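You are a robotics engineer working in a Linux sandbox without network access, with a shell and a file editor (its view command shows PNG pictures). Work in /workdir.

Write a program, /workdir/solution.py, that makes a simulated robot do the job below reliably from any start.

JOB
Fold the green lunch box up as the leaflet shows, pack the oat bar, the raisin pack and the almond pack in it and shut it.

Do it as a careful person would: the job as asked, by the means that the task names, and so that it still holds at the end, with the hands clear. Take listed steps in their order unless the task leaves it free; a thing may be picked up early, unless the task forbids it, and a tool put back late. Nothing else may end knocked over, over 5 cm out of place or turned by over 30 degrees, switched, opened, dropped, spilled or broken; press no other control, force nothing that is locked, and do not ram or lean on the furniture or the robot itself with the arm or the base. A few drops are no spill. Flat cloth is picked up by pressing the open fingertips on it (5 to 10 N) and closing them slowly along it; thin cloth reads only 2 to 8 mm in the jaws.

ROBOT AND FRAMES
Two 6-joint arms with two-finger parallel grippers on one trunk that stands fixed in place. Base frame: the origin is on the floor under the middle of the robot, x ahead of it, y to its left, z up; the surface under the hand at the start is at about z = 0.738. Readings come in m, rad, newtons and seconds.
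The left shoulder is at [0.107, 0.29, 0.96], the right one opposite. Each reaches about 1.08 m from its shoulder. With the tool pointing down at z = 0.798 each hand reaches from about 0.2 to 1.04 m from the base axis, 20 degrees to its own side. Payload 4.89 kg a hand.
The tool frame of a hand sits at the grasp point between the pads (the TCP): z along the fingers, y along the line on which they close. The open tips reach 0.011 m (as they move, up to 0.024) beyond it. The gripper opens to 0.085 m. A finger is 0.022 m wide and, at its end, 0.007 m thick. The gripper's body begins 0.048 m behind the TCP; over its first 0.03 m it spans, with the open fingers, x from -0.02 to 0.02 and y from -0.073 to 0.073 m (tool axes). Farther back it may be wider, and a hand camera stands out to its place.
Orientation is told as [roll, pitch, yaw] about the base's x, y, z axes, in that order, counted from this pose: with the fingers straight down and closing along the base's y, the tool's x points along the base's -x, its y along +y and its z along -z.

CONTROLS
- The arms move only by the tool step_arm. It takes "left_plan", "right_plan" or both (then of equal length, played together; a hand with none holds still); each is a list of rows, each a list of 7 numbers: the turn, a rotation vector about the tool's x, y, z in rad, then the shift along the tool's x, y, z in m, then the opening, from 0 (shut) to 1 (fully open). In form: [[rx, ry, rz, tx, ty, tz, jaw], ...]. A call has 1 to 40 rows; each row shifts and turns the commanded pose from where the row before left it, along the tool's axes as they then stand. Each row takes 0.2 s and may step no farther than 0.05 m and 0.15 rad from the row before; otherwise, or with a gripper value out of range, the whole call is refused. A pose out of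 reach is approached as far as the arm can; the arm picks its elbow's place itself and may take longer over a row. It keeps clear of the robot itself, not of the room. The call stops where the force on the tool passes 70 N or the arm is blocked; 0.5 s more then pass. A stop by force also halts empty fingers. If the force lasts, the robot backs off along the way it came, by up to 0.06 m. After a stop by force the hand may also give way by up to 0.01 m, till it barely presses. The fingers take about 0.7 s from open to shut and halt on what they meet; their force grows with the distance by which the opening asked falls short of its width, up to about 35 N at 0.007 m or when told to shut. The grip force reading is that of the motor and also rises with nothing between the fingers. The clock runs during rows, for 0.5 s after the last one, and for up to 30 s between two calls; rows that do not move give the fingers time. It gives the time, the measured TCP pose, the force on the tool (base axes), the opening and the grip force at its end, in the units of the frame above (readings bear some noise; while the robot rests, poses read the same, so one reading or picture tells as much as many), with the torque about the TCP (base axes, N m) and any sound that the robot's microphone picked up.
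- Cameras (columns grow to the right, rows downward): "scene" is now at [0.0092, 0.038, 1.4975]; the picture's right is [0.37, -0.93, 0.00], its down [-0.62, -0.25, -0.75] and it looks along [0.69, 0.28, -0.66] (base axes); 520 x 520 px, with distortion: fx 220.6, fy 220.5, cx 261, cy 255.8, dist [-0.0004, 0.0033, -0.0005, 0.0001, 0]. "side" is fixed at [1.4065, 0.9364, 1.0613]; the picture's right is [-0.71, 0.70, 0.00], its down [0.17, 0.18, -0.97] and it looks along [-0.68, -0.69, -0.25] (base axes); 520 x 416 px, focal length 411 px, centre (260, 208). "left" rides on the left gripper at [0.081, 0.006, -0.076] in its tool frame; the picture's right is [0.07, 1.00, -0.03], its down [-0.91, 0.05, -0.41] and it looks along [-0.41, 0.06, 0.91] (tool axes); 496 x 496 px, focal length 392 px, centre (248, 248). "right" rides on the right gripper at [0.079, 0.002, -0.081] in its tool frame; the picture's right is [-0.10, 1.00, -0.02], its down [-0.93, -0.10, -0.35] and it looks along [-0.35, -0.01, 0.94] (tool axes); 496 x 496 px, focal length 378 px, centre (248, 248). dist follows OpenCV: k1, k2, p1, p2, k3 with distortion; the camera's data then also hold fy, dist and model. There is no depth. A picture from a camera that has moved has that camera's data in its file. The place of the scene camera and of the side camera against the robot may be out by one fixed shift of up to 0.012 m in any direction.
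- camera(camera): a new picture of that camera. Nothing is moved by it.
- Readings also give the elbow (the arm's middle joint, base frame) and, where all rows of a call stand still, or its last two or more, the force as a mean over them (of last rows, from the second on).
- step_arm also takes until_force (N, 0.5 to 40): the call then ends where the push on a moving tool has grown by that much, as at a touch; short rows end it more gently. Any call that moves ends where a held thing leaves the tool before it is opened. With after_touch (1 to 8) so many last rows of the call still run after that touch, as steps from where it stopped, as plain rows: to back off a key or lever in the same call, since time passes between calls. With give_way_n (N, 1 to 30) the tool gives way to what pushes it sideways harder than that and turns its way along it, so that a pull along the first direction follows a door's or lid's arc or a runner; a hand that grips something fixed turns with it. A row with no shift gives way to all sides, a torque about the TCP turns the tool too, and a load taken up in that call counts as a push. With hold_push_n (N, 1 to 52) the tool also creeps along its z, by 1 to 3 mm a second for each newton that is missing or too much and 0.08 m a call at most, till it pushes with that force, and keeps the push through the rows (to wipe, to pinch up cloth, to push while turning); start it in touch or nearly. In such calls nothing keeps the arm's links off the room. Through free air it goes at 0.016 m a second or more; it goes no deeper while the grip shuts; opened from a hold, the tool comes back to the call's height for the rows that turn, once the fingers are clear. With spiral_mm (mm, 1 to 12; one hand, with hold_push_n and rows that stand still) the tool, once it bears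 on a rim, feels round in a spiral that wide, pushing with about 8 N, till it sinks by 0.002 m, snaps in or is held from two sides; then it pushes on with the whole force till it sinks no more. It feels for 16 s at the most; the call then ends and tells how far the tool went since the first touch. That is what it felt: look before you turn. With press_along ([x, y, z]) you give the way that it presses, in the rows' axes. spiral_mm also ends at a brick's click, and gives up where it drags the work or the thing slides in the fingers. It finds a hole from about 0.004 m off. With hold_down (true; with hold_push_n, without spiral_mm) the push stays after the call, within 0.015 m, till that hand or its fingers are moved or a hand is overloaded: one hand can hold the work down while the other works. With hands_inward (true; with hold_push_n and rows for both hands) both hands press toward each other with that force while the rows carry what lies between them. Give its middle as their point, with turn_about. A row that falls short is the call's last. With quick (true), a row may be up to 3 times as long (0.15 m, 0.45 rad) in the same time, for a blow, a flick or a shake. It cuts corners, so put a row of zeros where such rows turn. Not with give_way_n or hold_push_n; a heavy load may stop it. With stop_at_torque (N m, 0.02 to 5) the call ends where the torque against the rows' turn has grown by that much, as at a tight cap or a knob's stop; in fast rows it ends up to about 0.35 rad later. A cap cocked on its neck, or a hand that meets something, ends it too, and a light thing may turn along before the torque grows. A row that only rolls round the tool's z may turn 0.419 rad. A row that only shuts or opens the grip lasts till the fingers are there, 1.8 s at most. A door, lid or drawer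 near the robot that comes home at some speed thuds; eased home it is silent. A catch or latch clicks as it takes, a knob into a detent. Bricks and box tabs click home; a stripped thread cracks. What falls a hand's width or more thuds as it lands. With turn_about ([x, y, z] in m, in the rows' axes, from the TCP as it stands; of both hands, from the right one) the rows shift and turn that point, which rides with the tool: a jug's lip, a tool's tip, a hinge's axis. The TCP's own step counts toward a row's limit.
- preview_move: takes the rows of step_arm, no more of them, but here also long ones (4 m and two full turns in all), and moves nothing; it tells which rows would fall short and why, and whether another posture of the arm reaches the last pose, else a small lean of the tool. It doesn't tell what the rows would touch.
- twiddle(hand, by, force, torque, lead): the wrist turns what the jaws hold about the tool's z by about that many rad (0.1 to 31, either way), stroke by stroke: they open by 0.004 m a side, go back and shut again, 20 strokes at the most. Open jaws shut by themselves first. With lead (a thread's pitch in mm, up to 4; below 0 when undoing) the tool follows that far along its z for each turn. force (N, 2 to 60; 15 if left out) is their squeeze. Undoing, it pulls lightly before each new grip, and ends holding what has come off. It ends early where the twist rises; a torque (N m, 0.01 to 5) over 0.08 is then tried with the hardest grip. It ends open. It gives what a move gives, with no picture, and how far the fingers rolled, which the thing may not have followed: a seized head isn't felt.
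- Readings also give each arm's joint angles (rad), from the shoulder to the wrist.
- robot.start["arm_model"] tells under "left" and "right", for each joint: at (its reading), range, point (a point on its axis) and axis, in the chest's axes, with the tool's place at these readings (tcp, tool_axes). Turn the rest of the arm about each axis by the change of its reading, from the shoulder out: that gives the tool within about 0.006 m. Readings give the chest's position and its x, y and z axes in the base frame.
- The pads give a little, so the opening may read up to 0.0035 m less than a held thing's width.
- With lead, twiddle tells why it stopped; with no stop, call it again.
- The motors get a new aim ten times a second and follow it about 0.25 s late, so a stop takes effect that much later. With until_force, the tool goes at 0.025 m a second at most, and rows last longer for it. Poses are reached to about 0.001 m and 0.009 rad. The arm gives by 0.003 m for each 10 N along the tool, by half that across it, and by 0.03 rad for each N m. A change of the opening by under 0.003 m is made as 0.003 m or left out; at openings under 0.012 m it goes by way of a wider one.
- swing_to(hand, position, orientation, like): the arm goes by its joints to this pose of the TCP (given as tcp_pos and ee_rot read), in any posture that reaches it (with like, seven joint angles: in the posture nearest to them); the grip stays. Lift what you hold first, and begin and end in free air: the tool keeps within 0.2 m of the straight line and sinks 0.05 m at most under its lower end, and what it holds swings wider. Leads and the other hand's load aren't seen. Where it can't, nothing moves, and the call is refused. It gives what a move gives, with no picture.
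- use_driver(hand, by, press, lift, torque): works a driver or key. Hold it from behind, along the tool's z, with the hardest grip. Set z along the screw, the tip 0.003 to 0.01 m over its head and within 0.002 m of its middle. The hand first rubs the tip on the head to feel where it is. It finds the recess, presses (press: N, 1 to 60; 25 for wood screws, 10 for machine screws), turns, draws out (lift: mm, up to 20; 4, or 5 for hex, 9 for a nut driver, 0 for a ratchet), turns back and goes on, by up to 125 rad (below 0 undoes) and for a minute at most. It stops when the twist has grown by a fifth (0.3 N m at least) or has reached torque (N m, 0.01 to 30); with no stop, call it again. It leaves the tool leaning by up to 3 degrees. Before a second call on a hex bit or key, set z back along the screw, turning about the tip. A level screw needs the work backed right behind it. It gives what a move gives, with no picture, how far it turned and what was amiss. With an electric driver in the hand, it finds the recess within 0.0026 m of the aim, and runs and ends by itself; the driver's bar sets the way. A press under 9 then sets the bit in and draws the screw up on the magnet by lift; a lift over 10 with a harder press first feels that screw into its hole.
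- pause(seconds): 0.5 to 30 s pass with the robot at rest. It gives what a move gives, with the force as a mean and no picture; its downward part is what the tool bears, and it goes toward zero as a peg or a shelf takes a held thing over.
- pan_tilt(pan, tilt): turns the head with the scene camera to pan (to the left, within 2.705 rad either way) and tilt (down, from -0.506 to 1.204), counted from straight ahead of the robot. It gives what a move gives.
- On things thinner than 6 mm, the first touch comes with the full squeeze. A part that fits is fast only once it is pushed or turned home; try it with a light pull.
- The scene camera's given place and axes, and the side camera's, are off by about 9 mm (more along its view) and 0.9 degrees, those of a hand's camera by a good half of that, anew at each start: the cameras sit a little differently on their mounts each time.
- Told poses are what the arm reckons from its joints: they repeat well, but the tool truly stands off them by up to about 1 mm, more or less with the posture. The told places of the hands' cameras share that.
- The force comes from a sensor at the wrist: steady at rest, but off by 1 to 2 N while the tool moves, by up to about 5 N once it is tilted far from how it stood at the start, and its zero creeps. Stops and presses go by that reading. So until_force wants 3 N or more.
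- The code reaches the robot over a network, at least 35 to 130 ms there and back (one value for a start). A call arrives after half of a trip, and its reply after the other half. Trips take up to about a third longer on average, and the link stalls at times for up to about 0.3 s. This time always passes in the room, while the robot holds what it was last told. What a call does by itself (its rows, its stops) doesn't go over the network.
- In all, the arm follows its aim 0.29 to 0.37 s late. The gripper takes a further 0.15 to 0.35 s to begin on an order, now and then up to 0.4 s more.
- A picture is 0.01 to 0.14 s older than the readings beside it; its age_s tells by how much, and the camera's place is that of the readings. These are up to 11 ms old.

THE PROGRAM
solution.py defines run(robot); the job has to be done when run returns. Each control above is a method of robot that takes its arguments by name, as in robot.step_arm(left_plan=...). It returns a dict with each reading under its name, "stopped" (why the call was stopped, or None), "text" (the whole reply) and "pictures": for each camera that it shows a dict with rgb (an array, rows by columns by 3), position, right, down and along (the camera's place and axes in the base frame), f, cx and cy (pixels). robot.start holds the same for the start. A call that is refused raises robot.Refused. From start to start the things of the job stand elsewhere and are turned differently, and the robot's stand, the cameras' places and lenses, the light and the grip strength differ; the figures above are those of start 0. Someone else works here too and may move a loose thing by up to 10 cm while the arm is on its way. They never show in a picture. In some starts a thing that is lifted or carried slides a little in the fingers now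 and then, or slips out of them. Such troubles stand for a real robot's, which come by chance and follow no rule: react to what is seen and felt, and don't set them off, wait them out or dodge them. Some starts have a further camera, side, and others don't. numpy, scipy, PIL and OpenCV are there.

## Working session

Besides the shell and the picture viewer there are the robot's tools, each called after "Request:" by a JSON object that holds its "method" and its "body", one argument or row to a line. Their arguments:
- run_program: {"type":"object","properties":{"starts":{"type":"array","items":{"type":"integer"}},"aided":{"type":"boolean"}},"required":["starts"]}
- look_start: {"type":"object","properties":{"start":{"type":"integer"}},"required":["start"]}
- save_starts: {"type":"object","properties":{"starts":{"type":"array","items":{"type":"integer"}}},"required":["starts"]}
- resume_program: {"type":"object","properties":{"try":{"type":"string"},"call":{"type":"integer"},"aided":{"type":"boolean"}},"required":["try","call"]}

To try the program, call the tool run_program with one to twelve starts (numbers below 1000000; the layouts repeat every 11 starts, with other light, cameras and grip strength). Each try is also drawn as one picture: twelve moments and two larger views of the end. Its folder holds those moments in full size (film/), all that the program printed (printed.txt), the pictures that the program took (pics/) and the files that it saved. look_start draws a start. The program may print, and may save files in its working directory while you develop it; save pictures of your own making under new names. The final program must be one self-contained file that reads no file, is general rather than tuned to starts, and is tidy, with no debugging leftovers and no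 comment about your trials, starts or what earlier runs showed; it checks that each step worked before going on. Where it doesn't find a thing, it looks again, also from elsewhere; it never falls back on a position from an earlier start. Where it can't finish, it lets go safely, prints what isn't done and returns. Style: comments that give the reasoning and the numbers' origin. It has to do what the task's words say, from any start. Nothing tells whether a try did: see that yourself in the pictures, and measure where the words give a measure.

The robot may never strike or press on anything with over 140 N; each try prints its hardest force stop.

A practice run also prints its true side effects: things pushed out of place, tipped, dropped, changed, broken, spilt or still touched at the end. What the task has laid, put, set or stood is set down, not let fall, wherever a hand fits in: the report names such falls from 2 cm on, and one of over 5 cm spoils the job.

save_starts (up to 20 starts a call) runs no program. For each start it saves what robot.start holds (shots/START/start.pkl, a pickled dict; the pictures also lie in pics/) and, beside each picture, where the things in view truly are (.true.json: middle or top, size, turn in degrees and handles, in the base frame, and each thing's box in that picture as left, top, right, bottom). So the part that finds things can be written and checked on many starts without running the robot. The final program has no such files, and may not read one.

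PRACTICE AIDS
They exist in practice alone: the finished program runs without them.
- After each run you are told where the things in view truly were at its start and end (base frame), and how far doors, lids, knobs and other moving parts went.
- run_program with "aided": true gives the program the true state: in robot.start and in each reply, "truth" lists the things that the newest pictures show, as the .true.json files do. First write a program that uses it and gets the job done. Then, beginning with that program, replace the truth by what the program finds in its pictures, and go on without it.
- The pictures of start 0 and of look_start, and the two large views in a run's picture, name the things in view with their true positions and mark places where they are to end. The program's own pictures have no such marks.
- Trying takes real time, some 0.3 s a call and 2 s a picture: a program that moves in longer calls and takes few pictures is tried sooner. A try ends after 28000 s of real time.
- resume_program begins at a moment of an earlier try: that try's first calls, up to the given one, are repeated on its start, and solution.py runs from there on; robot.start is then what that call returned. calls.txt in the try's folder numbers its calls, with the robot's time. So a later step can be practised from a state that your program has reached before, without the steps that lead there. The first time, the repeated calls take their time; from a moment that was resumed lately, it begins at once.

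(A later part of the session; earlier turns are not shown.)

```bash
cd /workdir && wc -l src/*.py && ls dev && ls
```

```text
  147 src/10_base.py
  105 src/20_arms.py
  140 src/30_eyes.py
  229 src/40_box.py
  229 src/50_strokes.py
  167 src/60_room.py
   97 src/70_bench.py
  273 src/80_fold.py
  227 src/85_snacks.py
   46 src/90_run.py
 1660 total
ed.py
exp.py
exp_ears.py
exp_lid.py
exp_tray.py
exp_tuck.py
exp_walls.py
geo.py
hook.py
kin.py
lay.py
lg.sh
load.py
mk.sh
mont.py
ortho.py
resume.py
sum.py
survey_exp.py
test_fit.py
test_map.py
test_plan.py
test_snack.py
why.py
xlib.py
__pycache__
dev
pics
runs
shots
solution.py
src
start0
```

```bash
cd /workdir && cat src/10_base.py src/20_arms.py
```

```text
"""Fold the green lunch box, pack the three snacks in it and shut it.

Plan
  1. Survey the table with the hand cameras and choose a place where both arms reach round the box.
  2. Park the snacks that lie in the way and slide the flat blank to that place.
  3. Fold in the leaflet's order: front and back wall, four ears, side walls, inner walls rolled in till their
     tabs click, lid wings and tuck flap. The card weighs less than its creases resist, so one hand always
     holds it while the other folds.
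  4. Lay the snacks in, tuck the lid in and press it home.
After every step both hand cameras look, and a model of the blank is fitted to their pictures. That tells where
the box now stands and how far each crease is folded, so a step that fell short is done again.

Lengths are in mm, angles in degrees and forces in N, except where the robot is called. The box frame has its
origin on the table under the middle of the box's floor, y toward the lid and z up.
"""
from collections import namedtuple
from contextlib import contextmanager, suppress
from itertools import compress, groupby

import cv2
import numpy as np
from scipy.optimize import least_squares
from scipy.spatial.transform import Rotation

LEFT, RIGHT = -1, 1          # a hand goes by the sign of the box's x on its side
FRONT, BACK = -1, 1          # likewise the two long walls, by the sign of y
HANDS = {LEFT: "left", RIGHT: "right"}
X, Y, Z = np.eye(3)


class Setback(Exception):
    """A move or a check went wrong; the hands may still be on the work."""


# ---------------------------------------------------------------- geometry

def unit(v):
    return np.asarray(v, float) / np.linalg.norm(v)


def turn(axis, angle):
    return cv2.Rodrigues(np.radians(angle) * np.asarray(axis, float))[0]


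def tilt(toward, angle):
    """The upright, leant by an angle toward a level direction."""
    return unit(toward) * np.sin(np.radians(angle)) + Z * np.cos(np.radians(angle))


def axes(z, x):
    """Axes with this z, and with x as near to the given one as can be."""
    y = unit(np.cross(z, x))
    return np.column_stack([np.cross(y, unit(z)), y, unit(z)])


def span(*keys, by):
    """Numbers or rows that run through the keys in steps no longer than `by`."""
    values = [np.asarray(keys[0], float)]
    for key in keys[1:]:
        count = max(1, int(np.ceil(np.abs(key - values[-1]).max() / by)))
        values += list(np.linspace(values[-1], key, count + 1)[1:])
    return values


class Frame:
    """A place p and axes R. As the pose of a hand it also has the jaws' opening (None: as it is)."""

    def __init__(self, p=(0, 0, 0), R=np.eye(3), jaw=None):
        self.p, self.R, self.jaw = np.array(p, float), R, jaw

    def __call__(self, points):
        return np.asarray(points) @ self.R.T + self.p

    def __matmul__(self, other):
        return Frame(self(other.p), self.R @ other.R, other.jaw)

    def inverse(self):
        return Frame(-self.p @ self.R, self.R.T)

    def moved(self, shift):
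        return Frame(self.p + shift, self.R, self.jaw)

    def back(self, distance):
        return self.moved(-distance * self.R[:, 2])

    def above(self, height):
        return self.moved(Z * max(0, height - self.p[2]))

    def opened(self, jaw):
        return Frame(self.p, self.R, jaw)

    @property
    def yaw(self):
        return np.degrees(np.arctan2(self.R[1, 0], self.R[0, 0]))


# ---------------------------------------------------------------- the blank

CARD = 2.8          # thickness; the creases lie in the card's middle plane
Panel = namedtuple("Panel", "parent out crease outline")


def blank_panels():
    """The die cut, measured in close pictures of the flat blank. Each panel hangs on its parent by a crease that
    lies `crease` from the origin in the direction `out`, and folds upward."""
    def whole(half):
        return half + [(-x, y) for x, y in half[::-1]]

    panels = {
        "floor": Panel(None, None, None, whole([(90.7, -54), (90.7, 54)])),
        ("wall", FRONT): Panel("floor", -Y, 54, whole([(87.6, -54), (87.6, -108.5), (11, -108.5), (6, -99)])),
        ("wall", BACK): Panel("floor", Y, 54, whole([(87.6, 54), (87.6, 109)])),
        "lid": Panel(("wall", BACK), Y, 109, whole([(79.8, 109), (79.8, 213.6)])),
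        "flap": Panel("lid", Y, 213.6, whole([(75, 213.6), (75, 246), (70, 257), (58, 263)]))}
    ear = [(87.6, 57), (135, 57), (138, 63), (138, 91), (113, 106), (87.6, 107)]
    wing = [(79.8, 111), (101, 121), (110, 131), (123, 150), (125.5, 158), (125.5, 190), (79.8, 207)]
    for side in HANDS:
        def add(name, parent, outline):
            panels[name] = Panel(parent, side * X, outline[0][0], [(side * x, y) for x, y in outline])

        for end in (FRONT, BACK):
            add(("ear", side, end), ("wall", end), [(x, end * y) for x, y in ear])
        add(("outer", side), "floor", [(90.7, -55.5), (146, -55.5), (146, 55.5), (90.7, 55.5)])
        add(("rim", side), ("outer", side), [(146, -52), (152.5, -52), (152.5, 52), (146, 52)])
        add(("inner", side), ("rim", side), [(152.5, -51.5), (206.5, -48), (206.5, 48), (152.5, 51.5)])
        add(("wing", side), "lid", wing)
    return panels


PANELS = blank_panels()


def folded(angles):
    """For each panel, the frame that takes its points on the flat blank to where these folds put them."""
    frames = {"floor": Frame()}
    for name, panel in PANELS.items():
        if panel.parent:
            pivot = panel.out * panel.crease + Z * CARD / 2
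            R = turn([panel.out[1], -panel.out[0], 0], angles.get(name, 0))
            frames[name] = frames[panel.parent] @ Frame(pivot - R @ pivot, R)
    return frames


def corners(name, z=CARD):
    return np.array([(x, y, z) for x, y in PANELS[name].outline])


# ---------------------------------------------------------------- the arms

OPEN = 85.0


def tip_length(jaw):
    """How far the fingertips stand beyond the TCP: they swing on 57.5 mm links, from 11 open to 24 shut."""
    return np.sqrt(57.5 ** 2 - (jaw / 2 - 5.6) ** 2) - 33.1


def tip(point, up=Z, camera=-Y, jaw=0, finger=(0, 0, 0), edge=0):
    """The pose that has the fingertips at a point, the wrist toward `up` and the camera toward `camera`. With
    `finger`, the point is on the pad of the finger on that side; `edge` shifts it across the pad."""
    R = axes(-np.asarray(up, float), camera)
    return Frame(point - R @ [edge, np.sign(R[:, 1] @ finger) * jaw / 2, tip_length(jaw)], R, jaw)


class Arms:
    """Turns lists of poses in the base frame into the rows of step_arm."""

    def __init__(self, robot):
        self.robot, self.reply, self.clicks = robot, robot.pause(seconds=0.5), 0
        self.aim = {hand: self.pose(hand).opened(min(OPEN, self.width(hand))) for hand in HANDS}

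    def read(self, hand, what):
        return np.array(self.reply[f"{HANDS[hand]}_{what}"])

    def pose(self, hand):
        R = Rotation.from_euler("xyz", self.read(hand, "ee_rot")).as_matrix()
        return Frame(1000 * self.read(hand, "tcp_pos"), R @ np.diag([-1, 1, -1]))

    def width(self, hand):
        return 1000 * float(self.read(hand, "gripper_width"))

    def resync(self, hand):
        """After a stop or a press the robot counts its rows from where the hand really is."""
        self.aim[hand] = self.pose(hand).opened(self.aim[hand].jaw)

    def wait(self, seconds):
        while seconds >= 0.5:
            self.reply = self.robot.pause(seconds=float(min(seconds, 30)))
            seconds -= 30

    def steps(self, hand, poses, step):
        """The way through the poses in rows of at most `step` mm and 8 degrees."""
        way = [self.aim[hand]]
        for pose in poses:
            last = way[-1]
            spin = Rotation.from_matrix(last.R.T @ pose.R).as_rotvec(degrees=True)
            count = int(max(np.linalg.norm(pose.p - last.p) / step, np.linalg.norm(spin) / 8)) + 1
            jaw = last.jaw if pose.jaw is None else pose.jaw
            way += [Frame(last.p + (pose.p - last.p) * part, last.R @ turn(spin, part), jaw)
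                    for part in np.arange(1, count + 1) / count]
        return way[1:]

    def row(self, hand, pose):
        change, self.aim[hand] = self.aim[hand].inverse() @ pose, pose
        return np.r_[Rotation.from_matrix(change.R).as_rotvec(), change.p / 1000, np.clip(pose.jaw / OPEN, 0, 1)].tolist()

    def move(self, hand, poses, **options):
        return self.move_together({hand: poses}, **options)

    def move_together(self, poses, step=30, carrying=False, **options):
        """Take each hand through its poses. Returns whether a touch asked for by until_force ended the move."""
        ways = {hand: self.steps(hand, poses[hand], step) for hand in poses}
        done, count, repeats = 0, max(map(len, ways.values())), 0
        while done < count:
            plans = {HANDS[hand] + "_plan": [self.row(hand, way[min(i, len(way) - 1)]) for i in range(count)[done:done + 40]]
                     for hand, way in ways.items()}
            self.reply = self.robot.step_arm(**plans, **options)
            text, stopped = self.reply["text"], self.reply["stopped"]
            self.clicks += text.count("click")
            if not stopped and "out of reach" not in text:
                done += 40
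                continue
            for hand in ways:
                self.resync(hand)
            if "held thing left" in text:
                if carrying or repeats == 6:
                    raise Setback("it slipped out of the fingers")
                # Also told when card slides off a finger, as it is meant to: carry on from that row.
                done += int(text.split("stopped in row ")[1].split()[0].strip(":")) - 1
                repeats += 1
            elif stopped and "until_force" in options:
                return True
            else:
                raise Setback(f"the arm stopped: {stopped or 'out of reach'}")
        return False

    def touch(self, hand, pose, force=3):
        """Creep toward a pose; gives the pose of the touch, or None if nothing was met."""
        return self.aim[hand] if self.move(hand, [pose], step=2, until_force=force) else None

    def press(self, hand, force, poses=None):
        """Bear straight down with this force, and go on doing so after the call."""
        self.move(hand, poses or [self.aim[hand]] * 6, step=10, hold_push_n=force, hold_down=True,
                  press_along=(-self.aim[hand].R[2]).tolist())

    def ease(self, hand):
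        """End a press. The arm has given by up to 20 mm, so the aim is known again only after rising by more."""
        self.resync(hand)
        self.move(hand, [self.aim[hand].moved(22 * Z)] * 2, step=12)
        self.resync(hand)
```

```bash
cd /workdir && cat src/50_strokes.py src/70_bench.py
```

```text
# ---------------------------------------------------------------- the folding strokes, in the box frame
#
# A crease keeps about half of the angle that it is bent to, and up to 60 % if it is held there for half a minute.
# So a panel that is to stand at 90 degrees is bent to 155 degrees or more. A stroke is a list of poses, in which
# a number stands for so many seconds of holding still.

Edge = namedtuple("Edge", "crease out camera length lean")          # lean: of the hand, as it lets the edge go
Hold = namedtuple("Hold", "pose force preload")
OVER_BOX = 270          # at this height a hand passes over the upright lid and flap


def lookout(hand, number=0):
    """Poses from which a hand sees the box: from its side, from the front corner, and two more from other
    distances and turns, which tell a camera's shift from its tilt."""
    return tip(*np.multiply([((104, 92, 337), (0.07, 0.2, 1), (1, 0, 0)),
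                             ((133, -90, 350), (0.3, -0.1, 1), (1, -2, 0)),
                             ((120, 68, 433), (0.28, 0.34, 1), (0, -1, 0)),
                             ((142, 25, 158), (0.08, 0.16, 1), (0, -1, 0))][number], [hand, 1, 1]), OPEN)


def flap_edge(hand):
    return Edge((20 * hand, 213.6), Y, hand * X, 49.4, 10)          # leaning farther would cost reach


def front_edge(hand):
    return Edge((24 * hand, -54), -Y, hand * X, 54.4, 20)          # just beside the thumb notch


def side_edge(hand):
    return Edge((149.3 * hand, 0), hand * X, -Y, 57.2, 20)          # the rim's two creases bend as one


def pad(edge, radius, angle, lean, jaw=60):
    """The end of the outer finger's pad under a panel that stands at this angle, so far from its crease."""
    point = np.r_[edge.crease, CARD / 2] + radius * tilt(edge.out, 90 - angle) + CARD / 2 * tilt(edge.out, 180 - angle)
    return tip(point, tilt(edge.out, lean), edge.camera, jaw, finger=edge.out)


def lift_stroke(edge):
    """No finger gets under flat card. So the pad presses on the cut edge (5 mm of the arm's give are about 10 N),
    takes it up by friction as far as that grips, and lets it down gently, since a snap would undo the crease."""
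    up = span((0, 5, 5), (30, 4.4, 15), (62, 4.4, 20), by=4)
    down = span((55, 3, 20), (27, 3, edge.lean), by=7) + [(27, -6, edge.lean)]
    return [pad(edge, edge.length - bite, angle, lean) for angle, bite, lean in up + down]


def sweep(edge, jaw, *keys, by=5):
    """Carry a panel round on the pad, overlapping it by 12 mm. Keys: angle, radius of its edge, lean of the hand."""
    return [pad(edge, radius, angle, lean, jaw).back(-12) if angle < 90 - lean
            else pad(edge, radius - 12, angle, lean, jaw) for angle, radius, lean in span(*keys, by=by)]


def poke(panel, point, angles, up, camera=-Y):
    """The shut fingertips laid against a point of a panel's outer face."""
    frame = folded(angles)[panel]
    outward = -frame.R[:, 2]
    ends = np.array([(x, side * y, z) for x in (-11, 11) for side in (-1, 1) for y, z in ((7, 0), (13, -5))])
    stand_off = np.max(-ends @ axes(-np.array(up), camera).T @ outward)
    return tip(frame([*point, 0]) + stand_off * outward, up, camera)


def back_stroke(hand):
    """Flap, lid and back wall go over together, as only the flap has a free edge. The back wall's crease has the
    longest lever, so it takes nearly all of the bend."""
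    edge = Edge((20 * hand, 54), Y, hand * X, None, None)
    over = sweep(edge, 68, (5, 213, 10), (5.5, 203, 10), (20, 196, 10), (25, 194, 12), (45, 194, 20), (60, 194, 20),
                 (120, 194, 0), (152, 194, 0), by=3)
    return over + [10] + sweep(edge, 68, (152, 194, 0), (120, 194, 0), (60, 194, 20), by=4)


def push_stroke(hand, start, end, seconds):
    """Push on the back wall itself, coming in from the side under the lid, which leans over it."""
    def at(angle):
        up = (0.4 * hand, np.interp(angle, [55, 90, 150], [1.2, 0.75, 0]), 1)
        return poke(("wall", BACK), (35 * hand, 94), {("wall", BACK): angle}, up, (hand, 0.6, 0))

    way = [tip([210 * hand, 40, 136], Z, hand * X), at(start).moved([140 * hand, 15, 15]), at(start).moved(15 * Y)]
    push = [at(angle) for angle in span(start, end, by=5)]
    return way + push + [seconds] + (way + push)[::-1]


def front_stroke(hand, start):
    edge = Edge((35 * hand, -54), -Y, hand * X, None, None)
    over = sweep(edge, 42, (start, 61, 20), (start, 53, 20), (60, 53, 20), (156, 53, 30))
    return over + [30] + sweep(edge, 42, (156, 53, 30), (60, 53, 20))


def ear_stroke(hand, end):
    """Fold an ear flat onto its wall and let it spring back at once, which leaves it square. At the back the hand
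    leans far out to pass under the lid's wing."""
    leans = np.array({BACK: [(-25, 1.15, 0.45), (0, 1.15, 0.4), (45, 1.1, -0.1), (90, 0.7, -0.4), (130, 0.4, -0.5),
                             (180, 0.3, -0.5)],
                      FRONT: [(0, 0.3, -0.6), (45, 0.45, -0.45), (90, 0.5, -0.2), (180, 0.35, 0)]}[end]).T

    def at(angle):
        up = (hand * np.interp(angle, leans[0], leans[1]), np.interp(angle, leans[0], leans[2]), 1)
        return poke(("ear", hand, end), (124.6 * hand, 69 * end), {("wall", end): 80, ("ear", hand, end): angle}, up)

    push = [at(angle) for angle in span(-22, 185, 75, by=7)]
    return [push[0].back(50).moved(30 * Z), push[0].back(30)] + push + [push[-1].back(80)]


def side_stroke(hand):
    """Stand a side up against the ears; it sinks back to about 40 degrees."""
    edge = Edge((90.7 * hand, 0), hand * X, -Y, None, None)
    return (sweep(edge, 51, (9, 122, 20), (10, 112, 20), (40, 105, 20), (50, 105, 20))
            + sweep(edge, 21, (50, 105, 20), (60, 105, 20), (104, 105, 26), (50, 105, 20), (50, 120, 20)))


def roll_stroke(hand):
    """The outer finger brings the side upright and bends the inner wall over the ears, the inner finger draws that
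    down inside the box, and the two then squeeze the walls together. Keys: x of the two pads, and their height."""
    def at(inner, outer, height):
        return tip([hand * (inner + outer) / 2, 0, height], tilt(-Y, 15), jaw=outer - inner)

    keys = span((185, 233, 125), (185, 233, 75), (150, 198, 82), (110, 158, 90), (66, 114, 86), by=8)
    keys += span((66, 114, 86), (52, 100, 72), (48, 96, 58), (46, 94, 48), (48, 93, 38), (56, 92.5, 28),
                 (64, 92.2, 22), (74, 92.2, 18), (80, 92.2, 18), (85, 90, 18), by=3)
    return [at(*key) for key in keys] + [0.5] + [at(72, 102, 18)] * 4 + [at(72, 102, 90)]


def on_rim(hand, y, height):
    return tip([86 * hand, y, height], tilt(-Y, 12), edge=11)


def wing_stroke(hand, seconds):
    """Fold a wing flat onto the lid, which gives a little. It has to stay at 87 degrees or more, or it would land
    on the side wall's rim when the lid shuts."""
    def at(angle):
        up = (hand * np.interp(angle, [45, 150], [1, 0.55]), np.interp(angle, [0, 60, 150], [0.5, -0.2, -0.6]), 1)
        lid = np.interp(angle, [0, 60, 150, 175], [7, 12, -2, -10])
        return poke(("wing", hand), (115.8 * hand, 164), {("wall", BACK): 90, "lid": lid, ("wing", hand): angle}, up)

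    out, home = ([at(angle) for angle in span(*ends, by=7)] for ends in ((-35, 175), (175, 55)))
    return [out[0].back(40)] + out + [seconds] + home + [home[-1].back(70)]


def on_lid(lid, distance):
    """A point on the middle line of the lid's outside, so far from the flap's crease."""
    return folded({("wall", BACK): 90, "lid": lid})["lid"]([0, 213.6 - distance, 0])


def on_flap(lid, flap, distance):
    return folded({("wall", BACK): 90, "lid": lid, "flap": flap})["flap"]([0, 213.6 + distance, 0])


def flap_stroke(hand, lid, flap):
    """A push on the upright flap's face would only bend the lid. So the fingertip drags the flap forward till its
    edge slides under the tip, and presses that edge down in line with the lid's crease; then it goes on with the
    face, as far as the wings let it (117 degrees)."""
    def at(point, lean=0, edge=0):
        return tip(point + 25 * hand * X, tilt(-Y, lean), edge=edge)

    if flap < 40:
        behind = on_lid(lid, 0)[1] + 22
        stroke = [at(point) for point in span((0, behind, 240), (0, behind, 185), (0, -25, 185), by=15)]
        stroke += [at(on_flap(*key[:2], 49.4) - CARD / 2 * Z, key[2])
                   for key in span((24, 24, 0), (19, 36, 12), (12, 52, 18), (4, 75, 18), (0, 100, 18), by=5)]
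    else:
        stroke = [at(on_flap(*key, 38), 18, -11) for key in span((lid, 20), (0, 100), by=5)]
    return (stroke + [at(on_flap(0, angle, 38), 18, -11) for angle in (108, 113, 118)] + [3]
            + [at(on_flap(0, angle, 38), lean, -11) for angle, lean in span((118, 18), (45, 0), by=8)])


def open_stroke(edge, angle):
    """Push the flap's edge back till the lid leans by the angle, to make room for a hand over the box."""
    far = on_flap(angle, 55, 49.4)[1] - 11
    return [tip([0, y, edge[2] - 22], tilt(-Y, 10)) for y in span(edge[1] - 30, far, edge[1] - 10, by=8)]


def tuck_stroke(hand, lid):
    """The rear finger brings the lid half way down. The front finger then bends the flap in to 112 degrees, since
    it clears the front wall only from 103 on, and both carry on till it is inside. The rear finger ends the job."""
    def rear(point, lean, jaw=50):
        return tip(point, tilt(-Y, lean), hand * X, jaw, finger=Y)

    def both(angle, flap, distance):
        front = on_flap(angle, flap, distance)
        line = np.linspace(on_lid(angle, 5), on_lid(angle, 90), 400)
        point = line[np.argmin(abs(np.linalg.norm(line - front, axis=1) - 50))]
        return rear(point, np.degrees(np.arctan2(point[2] - front[2], point[1] - front[1])))

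    first = min(lid - 13, 15)
    push = [rear(on_lid(angle, distance), lean, OPEN)
            for angle, distance, lean in span((first, 12, 0), (15, 25, 0), (45, 25, -22), by=4)]
    return (push + [rear(on_lid(45, 25), -22, jaw) for jaw in (78, 71, 64, 57, 50, 50, 50)] + [0.5]
            + [both(*key) for key in span((45, 45, 28), (52, 112, 36), by=7)]
            + [both(*key) for key in span((52, 112, 36), (64, 112, 32), (74, 106, 22), by=1.5)]
            + [rear([0, y, z], lean) for y, z, lean in span((0, 72, 10), (-25, 72, 8), (-28, 58, 5), by=4)])


def bear(point, toward, lean, force, preload=(0, 0, 0)):
    """Shut fingertips bearing on flat card. The preload (N) works against the push that the other hand will give."""
    pose = tip([*point, CARD], tilt([*toward, 0], lean))
    return Hold(pose.moved(Z * (np.abs(pose.R[2, :2]) @ [11, 6] + 1)), force, np.array(preload))


def lid_hold(hand):
    return bear((25 * hand, 140), (hand, -0.27), 25, 35, 6 * Y)


def side_hold(hand):
    return bear((112 * hand, -22), (hand, -0.18), 50, 25)          # leaning well out of the lid's way


def floor_hold(hand):
    return bear((25 * hand, 10), (hand, -0.36), 28, 35, -6 * Y)


def middle_hold(hand):
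    return bear((20 * hand, 5), (hand, -1.4), 16, 30, -3 * hand * X)          # steep, to fit between the ears


def rim_hold(hand):
    """Open fingers on the outer edge of a side wall: the one place that the closing lid leaves free."""
    return Hold(tip([92.1 * hand, 0, 58.8], tilt(hand * X, 25), hand * X, 68, edge=-4), 22, np.zeros(3))


def front_pinch(hand):
    """Take the front wall between the fingers, wherever it leans, and set it upright."""
    keys = [(-66, 70, 42), (-66, 28, 42), (-60, 28, 25), (-54, 28, 13)] + [(-54, 28, 0)] * 3
    return [tip([52 * hand, y, z], tilt(hand * X, 7), hand * X, jaw) for y, z, jaw in keys]


def side_pinch(hand):
    grip = [tip([87.5 * hand, -26, 40], tilt(-Y, 30), jaw=jaw) for jaw in (30, 4, 4, 4, 4)]
    return [grip[0].back(30)] + grip


# ---------------------------------------------------------------- moving about and looking

DOWN = np.diag([-1.0, 1, -1])          # fingers down, camera toward the robot
LEVEL = 370                            # the hands cross the table this high, above all that stands on it


def heading(pose):
    return Frame(R=pose.R @ DOWN).yaw


def crossing(hand, points):
    """How far these points lie over on the other arm's side."""
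    return np.maximum(hand * np.asarray(points)[..., 1], 0)


class Bench:
    """The robot at its table, and what it knows of the things there."""

    def __init__(self, robot):
        self.arms = Arms(robot)
        self.eyes, self.room = Eyes(robot, self.arms), Room(robot.start)
        self.height = 738          # the task's figure, good to 10 mm, till the blank has been touched
        self.box, self.snacks = None, {}

    def within_reach(self, hand, pose):
        inward = unit((self.room.shoulders[hand] - pose.p) * [1, 1, 0])
        while self.room.reach(hand, pose.p, pose.R) < 5:
            pose = pose.moved(5 * inward)
        return pose

    def travel(self, hand, pose, level=LEVEL):
        """Up, across and down to a pose. The wrist can't turn all round, so wide turns go by the mean heading."""
        start = self.arms.aim[hand]
        way = [end.above(self.height + level) for end in (start, pose)]
        if abs(heading(start) - heading(pose)) > 120:
            way.insert(1, Frame((way[0].p + way[1].p) / 2, turn(Z, (heading(start) + heading(pose)) / 2) @ DOWN))
        # The hand follows late and so cuts corners: each corner is given twice.
        self.arms.move(hand, [self.within_reach(hand, corner) for corner in way for _ in range(2)] + [pose] * 2, step=45)

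    def hop(self, hand, pose):
        """Travel from one pose at the box to another, given in the box frame."""
        self.travel(hand, self.box.place @ pose, OVER_BOX)

    def make_way(self, hand, *points):
        """Send the other hand out, 350 mm to the side of the middle line and of where this one is or goes."""
        aside = 350 + crossing(hand, [self.arms.aim[hand].p, *points]).max()
        pose = Frame([420, hand * aside, self.height + LEVEL], DOWN, OPEN)
        if np.linalg.norm(self.arms.aim[-hand].p - pose.p) > 30:
            self.travel(-hand, pose)

    def travel_alone(self, hand, pose, *later):
        self.make_way(hand, pose.p, *later)
        self.travel(hand, pose)

    def shoot(self, hand, eye, target, camera=-X):
        """A picture by one hand, while the other rests."""
        self.travel_alone(hand, self.within_reach(hand, self.eyes.pose(hand, eye, target, camera)))
        return self.eyes.view(hand)

    def survey(self, height=540):
        """Views of the whole table from above, some 120 mm apart, so that the wood looks alike in neighbours."""
        near = [(x, y, 120, 1) for x, y in ((400, 70), (480, 160), (390, 240), (470, 330))]
        far = [(x, y, 230, 1.4) for x, y in ((590, 300), (660, 200), (600, 100))]
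        return [self.shoot(hand, (x, -hand * y, self.height + height), (x + ahead, -hand * y * outward, self.height))
                for hand in HANDS for x, y, ahead, outward in near + far]

    def lookout(self, hand, number=0):
        return self.within_reach(hand, self.box.place @ lookout(hand, number))

    def look(self, expected=None, calibrate=False):
        """Measure the box from four sides. `expected` has the angles that the last step should have left."""
        arms, views = self.arms, []
        for hand in sorted(HANDS, key=lambda hand: hand * self.box.place.inverse()(arms.aim[hand].p)[0]):
            if np.linalg.norm(arms.aim[hand].p - self.lookout(hand).p) > 20:          # the one farther across goes first
                self.travel(hand, self.lookout(hand))
        for number in (3, 2, 1, 0) if calibrate else (1, 0):
            arms.move_together({hand: [self.lookout(hand, number)] * 2 for hand in HANDS}, step=45)
            views += [self.eyes.view(hand) for hand in HANDS]
        bent = [name for name, angle in self.box.angles.items() if angle]
        box, quality = fit_box(views, self.box, bent, expected, calibrate)
        if quality < 0.75:
            raise Setback("the box isn't where or how it should be")
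        self.box = box

    def check_place(self, hand):
        box, _ = fit_box([self.eyes.view(hand)], self.box)
        shift = self.box.place.inverse() @ box.place
        if np.linalg.norm(shift.p) > 10 or abs(shift.yaw) > 4:
            raise Setback("the box has been moved")

    def arrive(self, hand, pose):
        """Travel to a pose at the box, and see on the way that nobody has moved the box since the last look."""
        self.hop(hand, pose.back(25).moved(60 * Z).opened(OPEN))
        self.check_place(hand)
        self.arms.move(hand, [self.box.place @ pose.back(25).moved(25 * Z)] * 4 + [self.box.place @ pose], step=20)
```

```bash
cd /workdir && cat src/80_fold.py src/90_run.py
```

```text
# ---------------------------------------------------------------- folding

def spot_blank(bench):
    """Survey the table for the blank, if need be from two heights; gives the views."""
    for height in (540, 620):
        views = bench.survey(height)
        bench.box = Table(views, bench.height).find_blank()
        if bench.box:
            return views
    raise Setback("the blank is nowhere to be seen")


def sight_blank(bench, hand, *guesses):
    """Look for the flat blank near these places, else over the whole table."""
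    middle = guesses[-1]([0, 60, 0])
    views = [bench.shoot(hand, middle + [x, -hand * y, 480], middle) for x, y in ((-200, 120), (-120, -30))]
    bench.box, quality = max((fit_box(views, Box(guess)) for guess in guesses), key=lambda fit: fit[1])
    if quality < 0.85:
        spot_blank(bench)


def feel_height(bench):
    """Touch the blank, which tells the table's height if the blank was still under the fingers."""
    for _ in range(3):
        place = bench.box.place
        probe = tip(place(CARD * Z), camera=-X, jaw=OPEN)
        hand = max(HANDS, key=lambda hand: bench.room.reach(hand, probe.p, probe.R))
        bench.travel_alone(hand, probe.back(30))
        touched = bench.arms.touch(hand, probe.back(-30))
        if touched:
            place = place.moved((touched.p - probe.p) * Z)
            bench.height = place.p[2]
        sight_blank(bench, hand, place)
        if touched and np.linalg.norm(bench.box.place.p - place.p) < 40:
            return
    raise Setback("the table's height can't be felt")


def slide_blank(bench, goal, tolerance):
    """Drag the blank under open fingertips. It lags by a fifth of the way, so it goes in stages. It turns with the
    fingers only while it slides, by a degree in 8 mm at best: so they add small circles where the way is too short."""
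    arms = bench.arms
    for attempt in range(12):
        place = bench.box.place
        rest = place.inverse() @ goal
        way, swing = np.linalg.norm(rest.p), abs(rest.yaw)
        if way + 4 * swing < tolerance + 2 * attempt:
            return
        share = 1.15 / np.ceil((way + 4 * swing) / 190)
        stage = [between(place, goal, part) for part in np.linspace(0, share, 36)]
        phases = np.linspace(0, 360 * np.ceil(max(0, 8 * swing - way) * share / 63), 36)
        grip = tip(CARD * Z, camera=-stage[18].R[0], jaw=OPEN)
        hand = max(HANDS, key=lambda hand: min(bench.room.spare_at(stage, hand, [grip]).min(), 40)
                   - 0.05 * crossing(hand, stage[18].p))
        bench.travel_alone(hand, place @ grip.back(10), stage[-1].p)
        grip = grip.back(-8)          # the arm gives 0.5 mm a newton, and the drag wants 12 N or more
        with suppress(Setback):
            arms.move(hand, [place @ grip], step=5)
            arms.move(hand, [(step @ grip).moved(10 * (turn(Z, phase) @ X - X)) for step, phase in zip(stage, phases)])
        sight_blank(bench, hand, place, stage[29])
    raise Setback("the blank doesn't slide to its place")


@contextmanager
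def other_hand_works(bench, hand):
    """This hand first sees that the box is held where it should be. However its work ends, it leaves the box
    before the holding hand does."""
    bench.check_place(hand)
    try:
        yield
    except Setback:
        bench.arms.move(hand, [bench.arms.aim[hand].back(70)], step=10)
        raise
    finally:
        bench.travel(hand, bench.lookout(hand), OVER_BOX)


@contextmanager
def holding(bench, hand, hold):
    """Press the box on the table. The arm gives sideways too as it presses, which would use up some of the
    friction, so the hand is then shifted (1 mm for 5 N) till only the preload is left of that force."""
    arms, place = bench.arms, bench.box.place
    bench.arrive(hand, hold.pose.back(12))
    arms.move(hand, [place @ hold.pose], step=6)
    try:
        arms.press(hand, hold.force)
        sideways = arms.read(hand, "force") * [1, 1, 0] + place.R @ hold.preload
        arms.press(hand, hold.force, [arms.aim[hand].moved(sideways / 5)] * 3)
        with other_hand_works(bench, -hand):
            yield
    finally:
        arms.ease(hand)
        arms.move(hand, [arms.aim[hand].back(90)])


@contextmanager
def pinching(bench, hand, pinch):
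    arms = bench.arms
    bench.arrive(hand, pinch[0])
    try:
        arms.move(hand, [bench.box.place @ pose for pose in pinch])
        with other_hand_works(bench, -hand):
            yield
    finally:
        arms.move(hand, [arms.aim[hand].opened(28)] * 4 + [arms.aim[hand].opened(28).back(90)])


def play(bench, hand, stroke, travel=True):
    """Do a stroke at the box as it was last seen."""
    if travel:
        bench.hop(hand, stroke[0])
    for moving, part in groupby(stroke, lambda item: isinstance(item, Frame)):
        if moving:
            bench.arms.move(hand, [bench.box.place @ pose for pose in part])
        else:
            bench.arms.wait(sum(part))


def lift(bench, hand, edge):
    """The finger has to slide along the very table, or it would ride over the edge: so it feels for the table."""
    arms, place = bench.arms, bench.box.place
    beside = place @ pad(edge, edge.length + 8, 0, 5)
    bench.travel(hand, beside.moved(8 * Z), OVER_BOX)
    touched = arms.touch(hand, beside.moved(-6 * Z))
    if not touched:
        raise Setback("no table beside the card")
    down = (touched.p[2] - beside.p[2] - 1.3) * Z
    stroke = [pose.moved(down) for pose in lift_stroke(edge)]
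    arms.move(hand, [beside.moved(down)] + [place @ stroke[0]] * 3, step=3)
    play(bench, hand, stroke, travel=False)


def step(bench, what, action, expected, done=None):
    """Act and look till the step is done: by default, till no panel is over 12 degrees short of its angle."""
    for attempt in range(5):
        if done() if done else all(bench.box.angles[name] > angle - 12 for name, angle in expected.items()):
            return
        if attempt < 4:
            try:
                action(attempt)
            except Setback as setback:
                print(f"{what}: {setback}")
            bench.look(expected)
    raise Setback(f"could not {what}")


def handier(bench, work):
    return max(HANDS, key=lambda hand: bench.room.spare_for([bench.box.place], hand, work)[0])


def edge_height(bench, panel):
    """How high the underside of a panel's free edge stands over the table."""
    return folded(bench.box.angles)[panel](corners(panel, 0))[:, 2].max()


def fold_long_walls(bench):
    back, front = ("wall", BACK), ("wall", FRONT)

    def lift_flap(_):
        hand = handier(bench, flap_work)
        with holding(bench, -hand, lid_hold(-hand)):
            lift(bench, hand, flap_edge(hand))

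    def bend_back(_):
        hand = handier(bench, back_work)
        with holding(bench, -hand, side_hold(-hand)):
            play(bench, hand, back_stroke(hand))

    def push_back(attempt):
        hand = handier(bench, push_work)
        with holding(bench, -hand, side_hold(-hand)):
            play(bench, hand, push_stroke(hand, min(60, bench.box.angles[back] - 5), 156, 30 + 30 * attempt))

    def lift_front(_):
        hand = handier(bench, front_work)
        with holding(bench, -hand, floor_hold(-hand)):
            lift(bench, hand, front_edge(hand))

    def bend_front(_):
        hand = handier(bench, front_work)
        with holding(bench, -hand, floor_hold(-hand)):
            play(bench, hand, front_stroke(hand, np.clip(bench.box.angles[front] - 8, 18, 50)))

    step(bench, "lift the flap", lift_flap, {"flap": 25}, lambda: edge_height(bench, "flap") > 14)
    step(bench, "bend the back wall up", bend_back, {back: 70, "lid": 8}, lambda: bench.box.angles[back] > 50)
    step(bench, "set the back wall upright", push_back, {back: 90})
    step(bench, "lift the front wall", lift_front, {front: 28}, lambda: edge_height(bench, front) > 16)
    step(bench, "set the front wall upright", bend_front, {front: 86})


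def fold_ears(bench):
    for hand in HANDS:
        ears = {("ear", hand, end): 90 for end in (BACK, FRONT)}

        def open_ears():          # from 70 degrees on, the side wall pushes an ear the rest of the way
            return [ear for ear in ears if bench.box.angles[ear] < 70]

        def bend(_):
            with pinching(bench, -hand, front_pinch(-hand)):
                for _, _, end in open_ears():
                    play(bench, hand, ear_stroke(hand, end))

        step(bench, f"fold the {HANDS[hand]} ears in", bend, ears, lambda: not open_ears())


def raise_sides(bench):
    for hand in HANDS:
        outer, rim, inner = ((part, hand) for part in ("outer", "rim", "inner"))

        def lift_side(_):
            with holding(bench, -hand, middle_hold(-hand)):
                lift(bench, hand, side_edge(hand))

        def bend(_):
            with holding(bench, -hand, middle_hold(-hand)):
                play(bench, hand, side_stroke(hand))

        step(bench, f"lift the {HANDS[hand]} side", lift_side, {rim: 7, inner: 17}, lambda: edge_height(bench, inner) > 14)
        step(bench, f"raise the {HANDS[hand]} side", bend, {outer: 45}, lambda: bench.box.angles[outer] > 30)


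def roll_sides(bench):
    arms = bench.arms
    first = handier(bench, lambda hand: (push_stroke(hand, 55, 96, 0), front_pinch(-hand)[-1]))
    for hand in (first, -first):
        def roll(_):
            with pinching(bench, -hand, front_pinch(-hand)):
                if hand == first:
                    play(bench, hand, push_stroke(hand, 55, 96, 0))
                clicks = arms.clicks
                play(bench, hand, roll_stroke(hand) + [on_rim(hand, -10, 90)] * 3 + [on_rim(hand, -10, 66)])
                for height in (48, 44, 40):
                    arms.move(hand, [bench.box.place @ on_rim(hand, -10, height)] * 3, step=2)
                    if arms.clicks >= clicks + 2:
                        break

        step(bench, f"roll the {HANDS[hand]} side in", roll, {(part, hand): 90 for part in ("outer", "rim", "inner")})


def fold_lid(bench):
    for hand in HANDS:
        def bend_wing(attempt):
            with pinching(bench, -hand, side_pinch(-hand)):
                play(bench, hand, wing_stroke(hand, 1 + 8 * attempt))

        wing = ("wing", hand)
        step(bench, f"fold the {HANDS[hand]} wing", bend_wing, {wing: 95}, lambda: bench.box.angles[wing] > 89)

    def bend_flap(_):
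        hand = handier(bench, lid_work)
        with pinching(bench, -hand, side_pinch(-hand)):
            play(bench, hand, flap_stroke(hand, bench.box.angles["lid"], bench.box.angles["flap"]))

    def lean_back(attempt):
        hand = handier(bench, lid_work)
        edge = on_flap(bench.box.angles["lid"], bench.box.angles["flap"], 49.4)
        with pinching(bench, -hand, side_pinch(-hand)):
            play(bench, hand, open_stroke(edge, -48 - 6 * attempt))

    step(bench, "fold the flap", bend_flap, {"flap": 62})
    step(bench, "lean the lid back", lean_back, {"lid": -18}, lambda: bench.box.angles["lid"] < -12)


def shut_lid(bench):
    def tuck(_):
        hand = handier(bench, tuck_work)
        with holding(bench, -hand, rim_hold(-hand)):
            play(bench, hand, tuck_stroke(hand, bench.box.angles["lid"]))
            bench.arms.move(hand, [bench.arms.aim[hand].moved(-5 * Z)] * 3, step=2)

    step(bench, "shut the lid", tuck, {"lid": 90, "flap": 90}, lambda: bench.box.angles["lid"] > 86)


# ---------------------------------------------------------------- the job

def take_stock(bench):
    """Find the blank, the table's height and extent, and the snacks."""
    views = spot_blank(bench)
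    feel_height(bench)
    bench.room.table = table = Table(views, bench.height)
    for name in SNACKS:
        bench.snacks[name] = spot_snack(bench, name, views) or spot_snack(bench, name, bench.survey(420))
        if not bench.snacks[name]:
            raise Setback(f"the {name} is nowhere to be seen")
    table.find_top(footprint(table.find_blank().place) + [snack_outline(*snack) for snack in bench.snacks.items()])


def lay_out(bench):
    """Clear the way and slide the blank along it. Where room is short, it is set more closely once the cameras have
    been calibrated on it."""
    route, spare = choose_route(bench.room, bench.box.place)
    clear_snacks(bench, passage(route), 18)
    for place in route[1:]:
        slide_blank(bench, place, 25)
    bench.look(calibrate=True)
    slide_blank(bench, route[-1], max(spare, 8))
    for name in SNACKS:
        sight_snack(bench, name)
    clear_snacks(bench, [bench.box.place], 35)
    bench.look()


STEPS = [("look over the table", take_stock), ("lay the blank out", lay_out),
         ("fold the front and back wall up", fold_long_walls), ("fold the ears in", fold_ears),
         ("raise the side walls", raise_sides), ("roll the inner walls in", roll_sides),
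         ("fold the lid's wings and flap", fold_lid), ("pack the snacks", pack_snacks), ("shut the lid", shut_lid)]


def run(robot):
    bench = Bench(robot)
    for number, (_, work) in enumerate(STEPS):
        try:
            work(bench)
        except (Setback, robot.Refused) as reason:
            print(f"Giving up, as {reason}. Not done: {', '.join(what for what, _ in STEPS[number:])}.")
            break
    for hand in HANDS:
        with suppress(Setback, robot.Refused):
            bench.make_way(hand)
```

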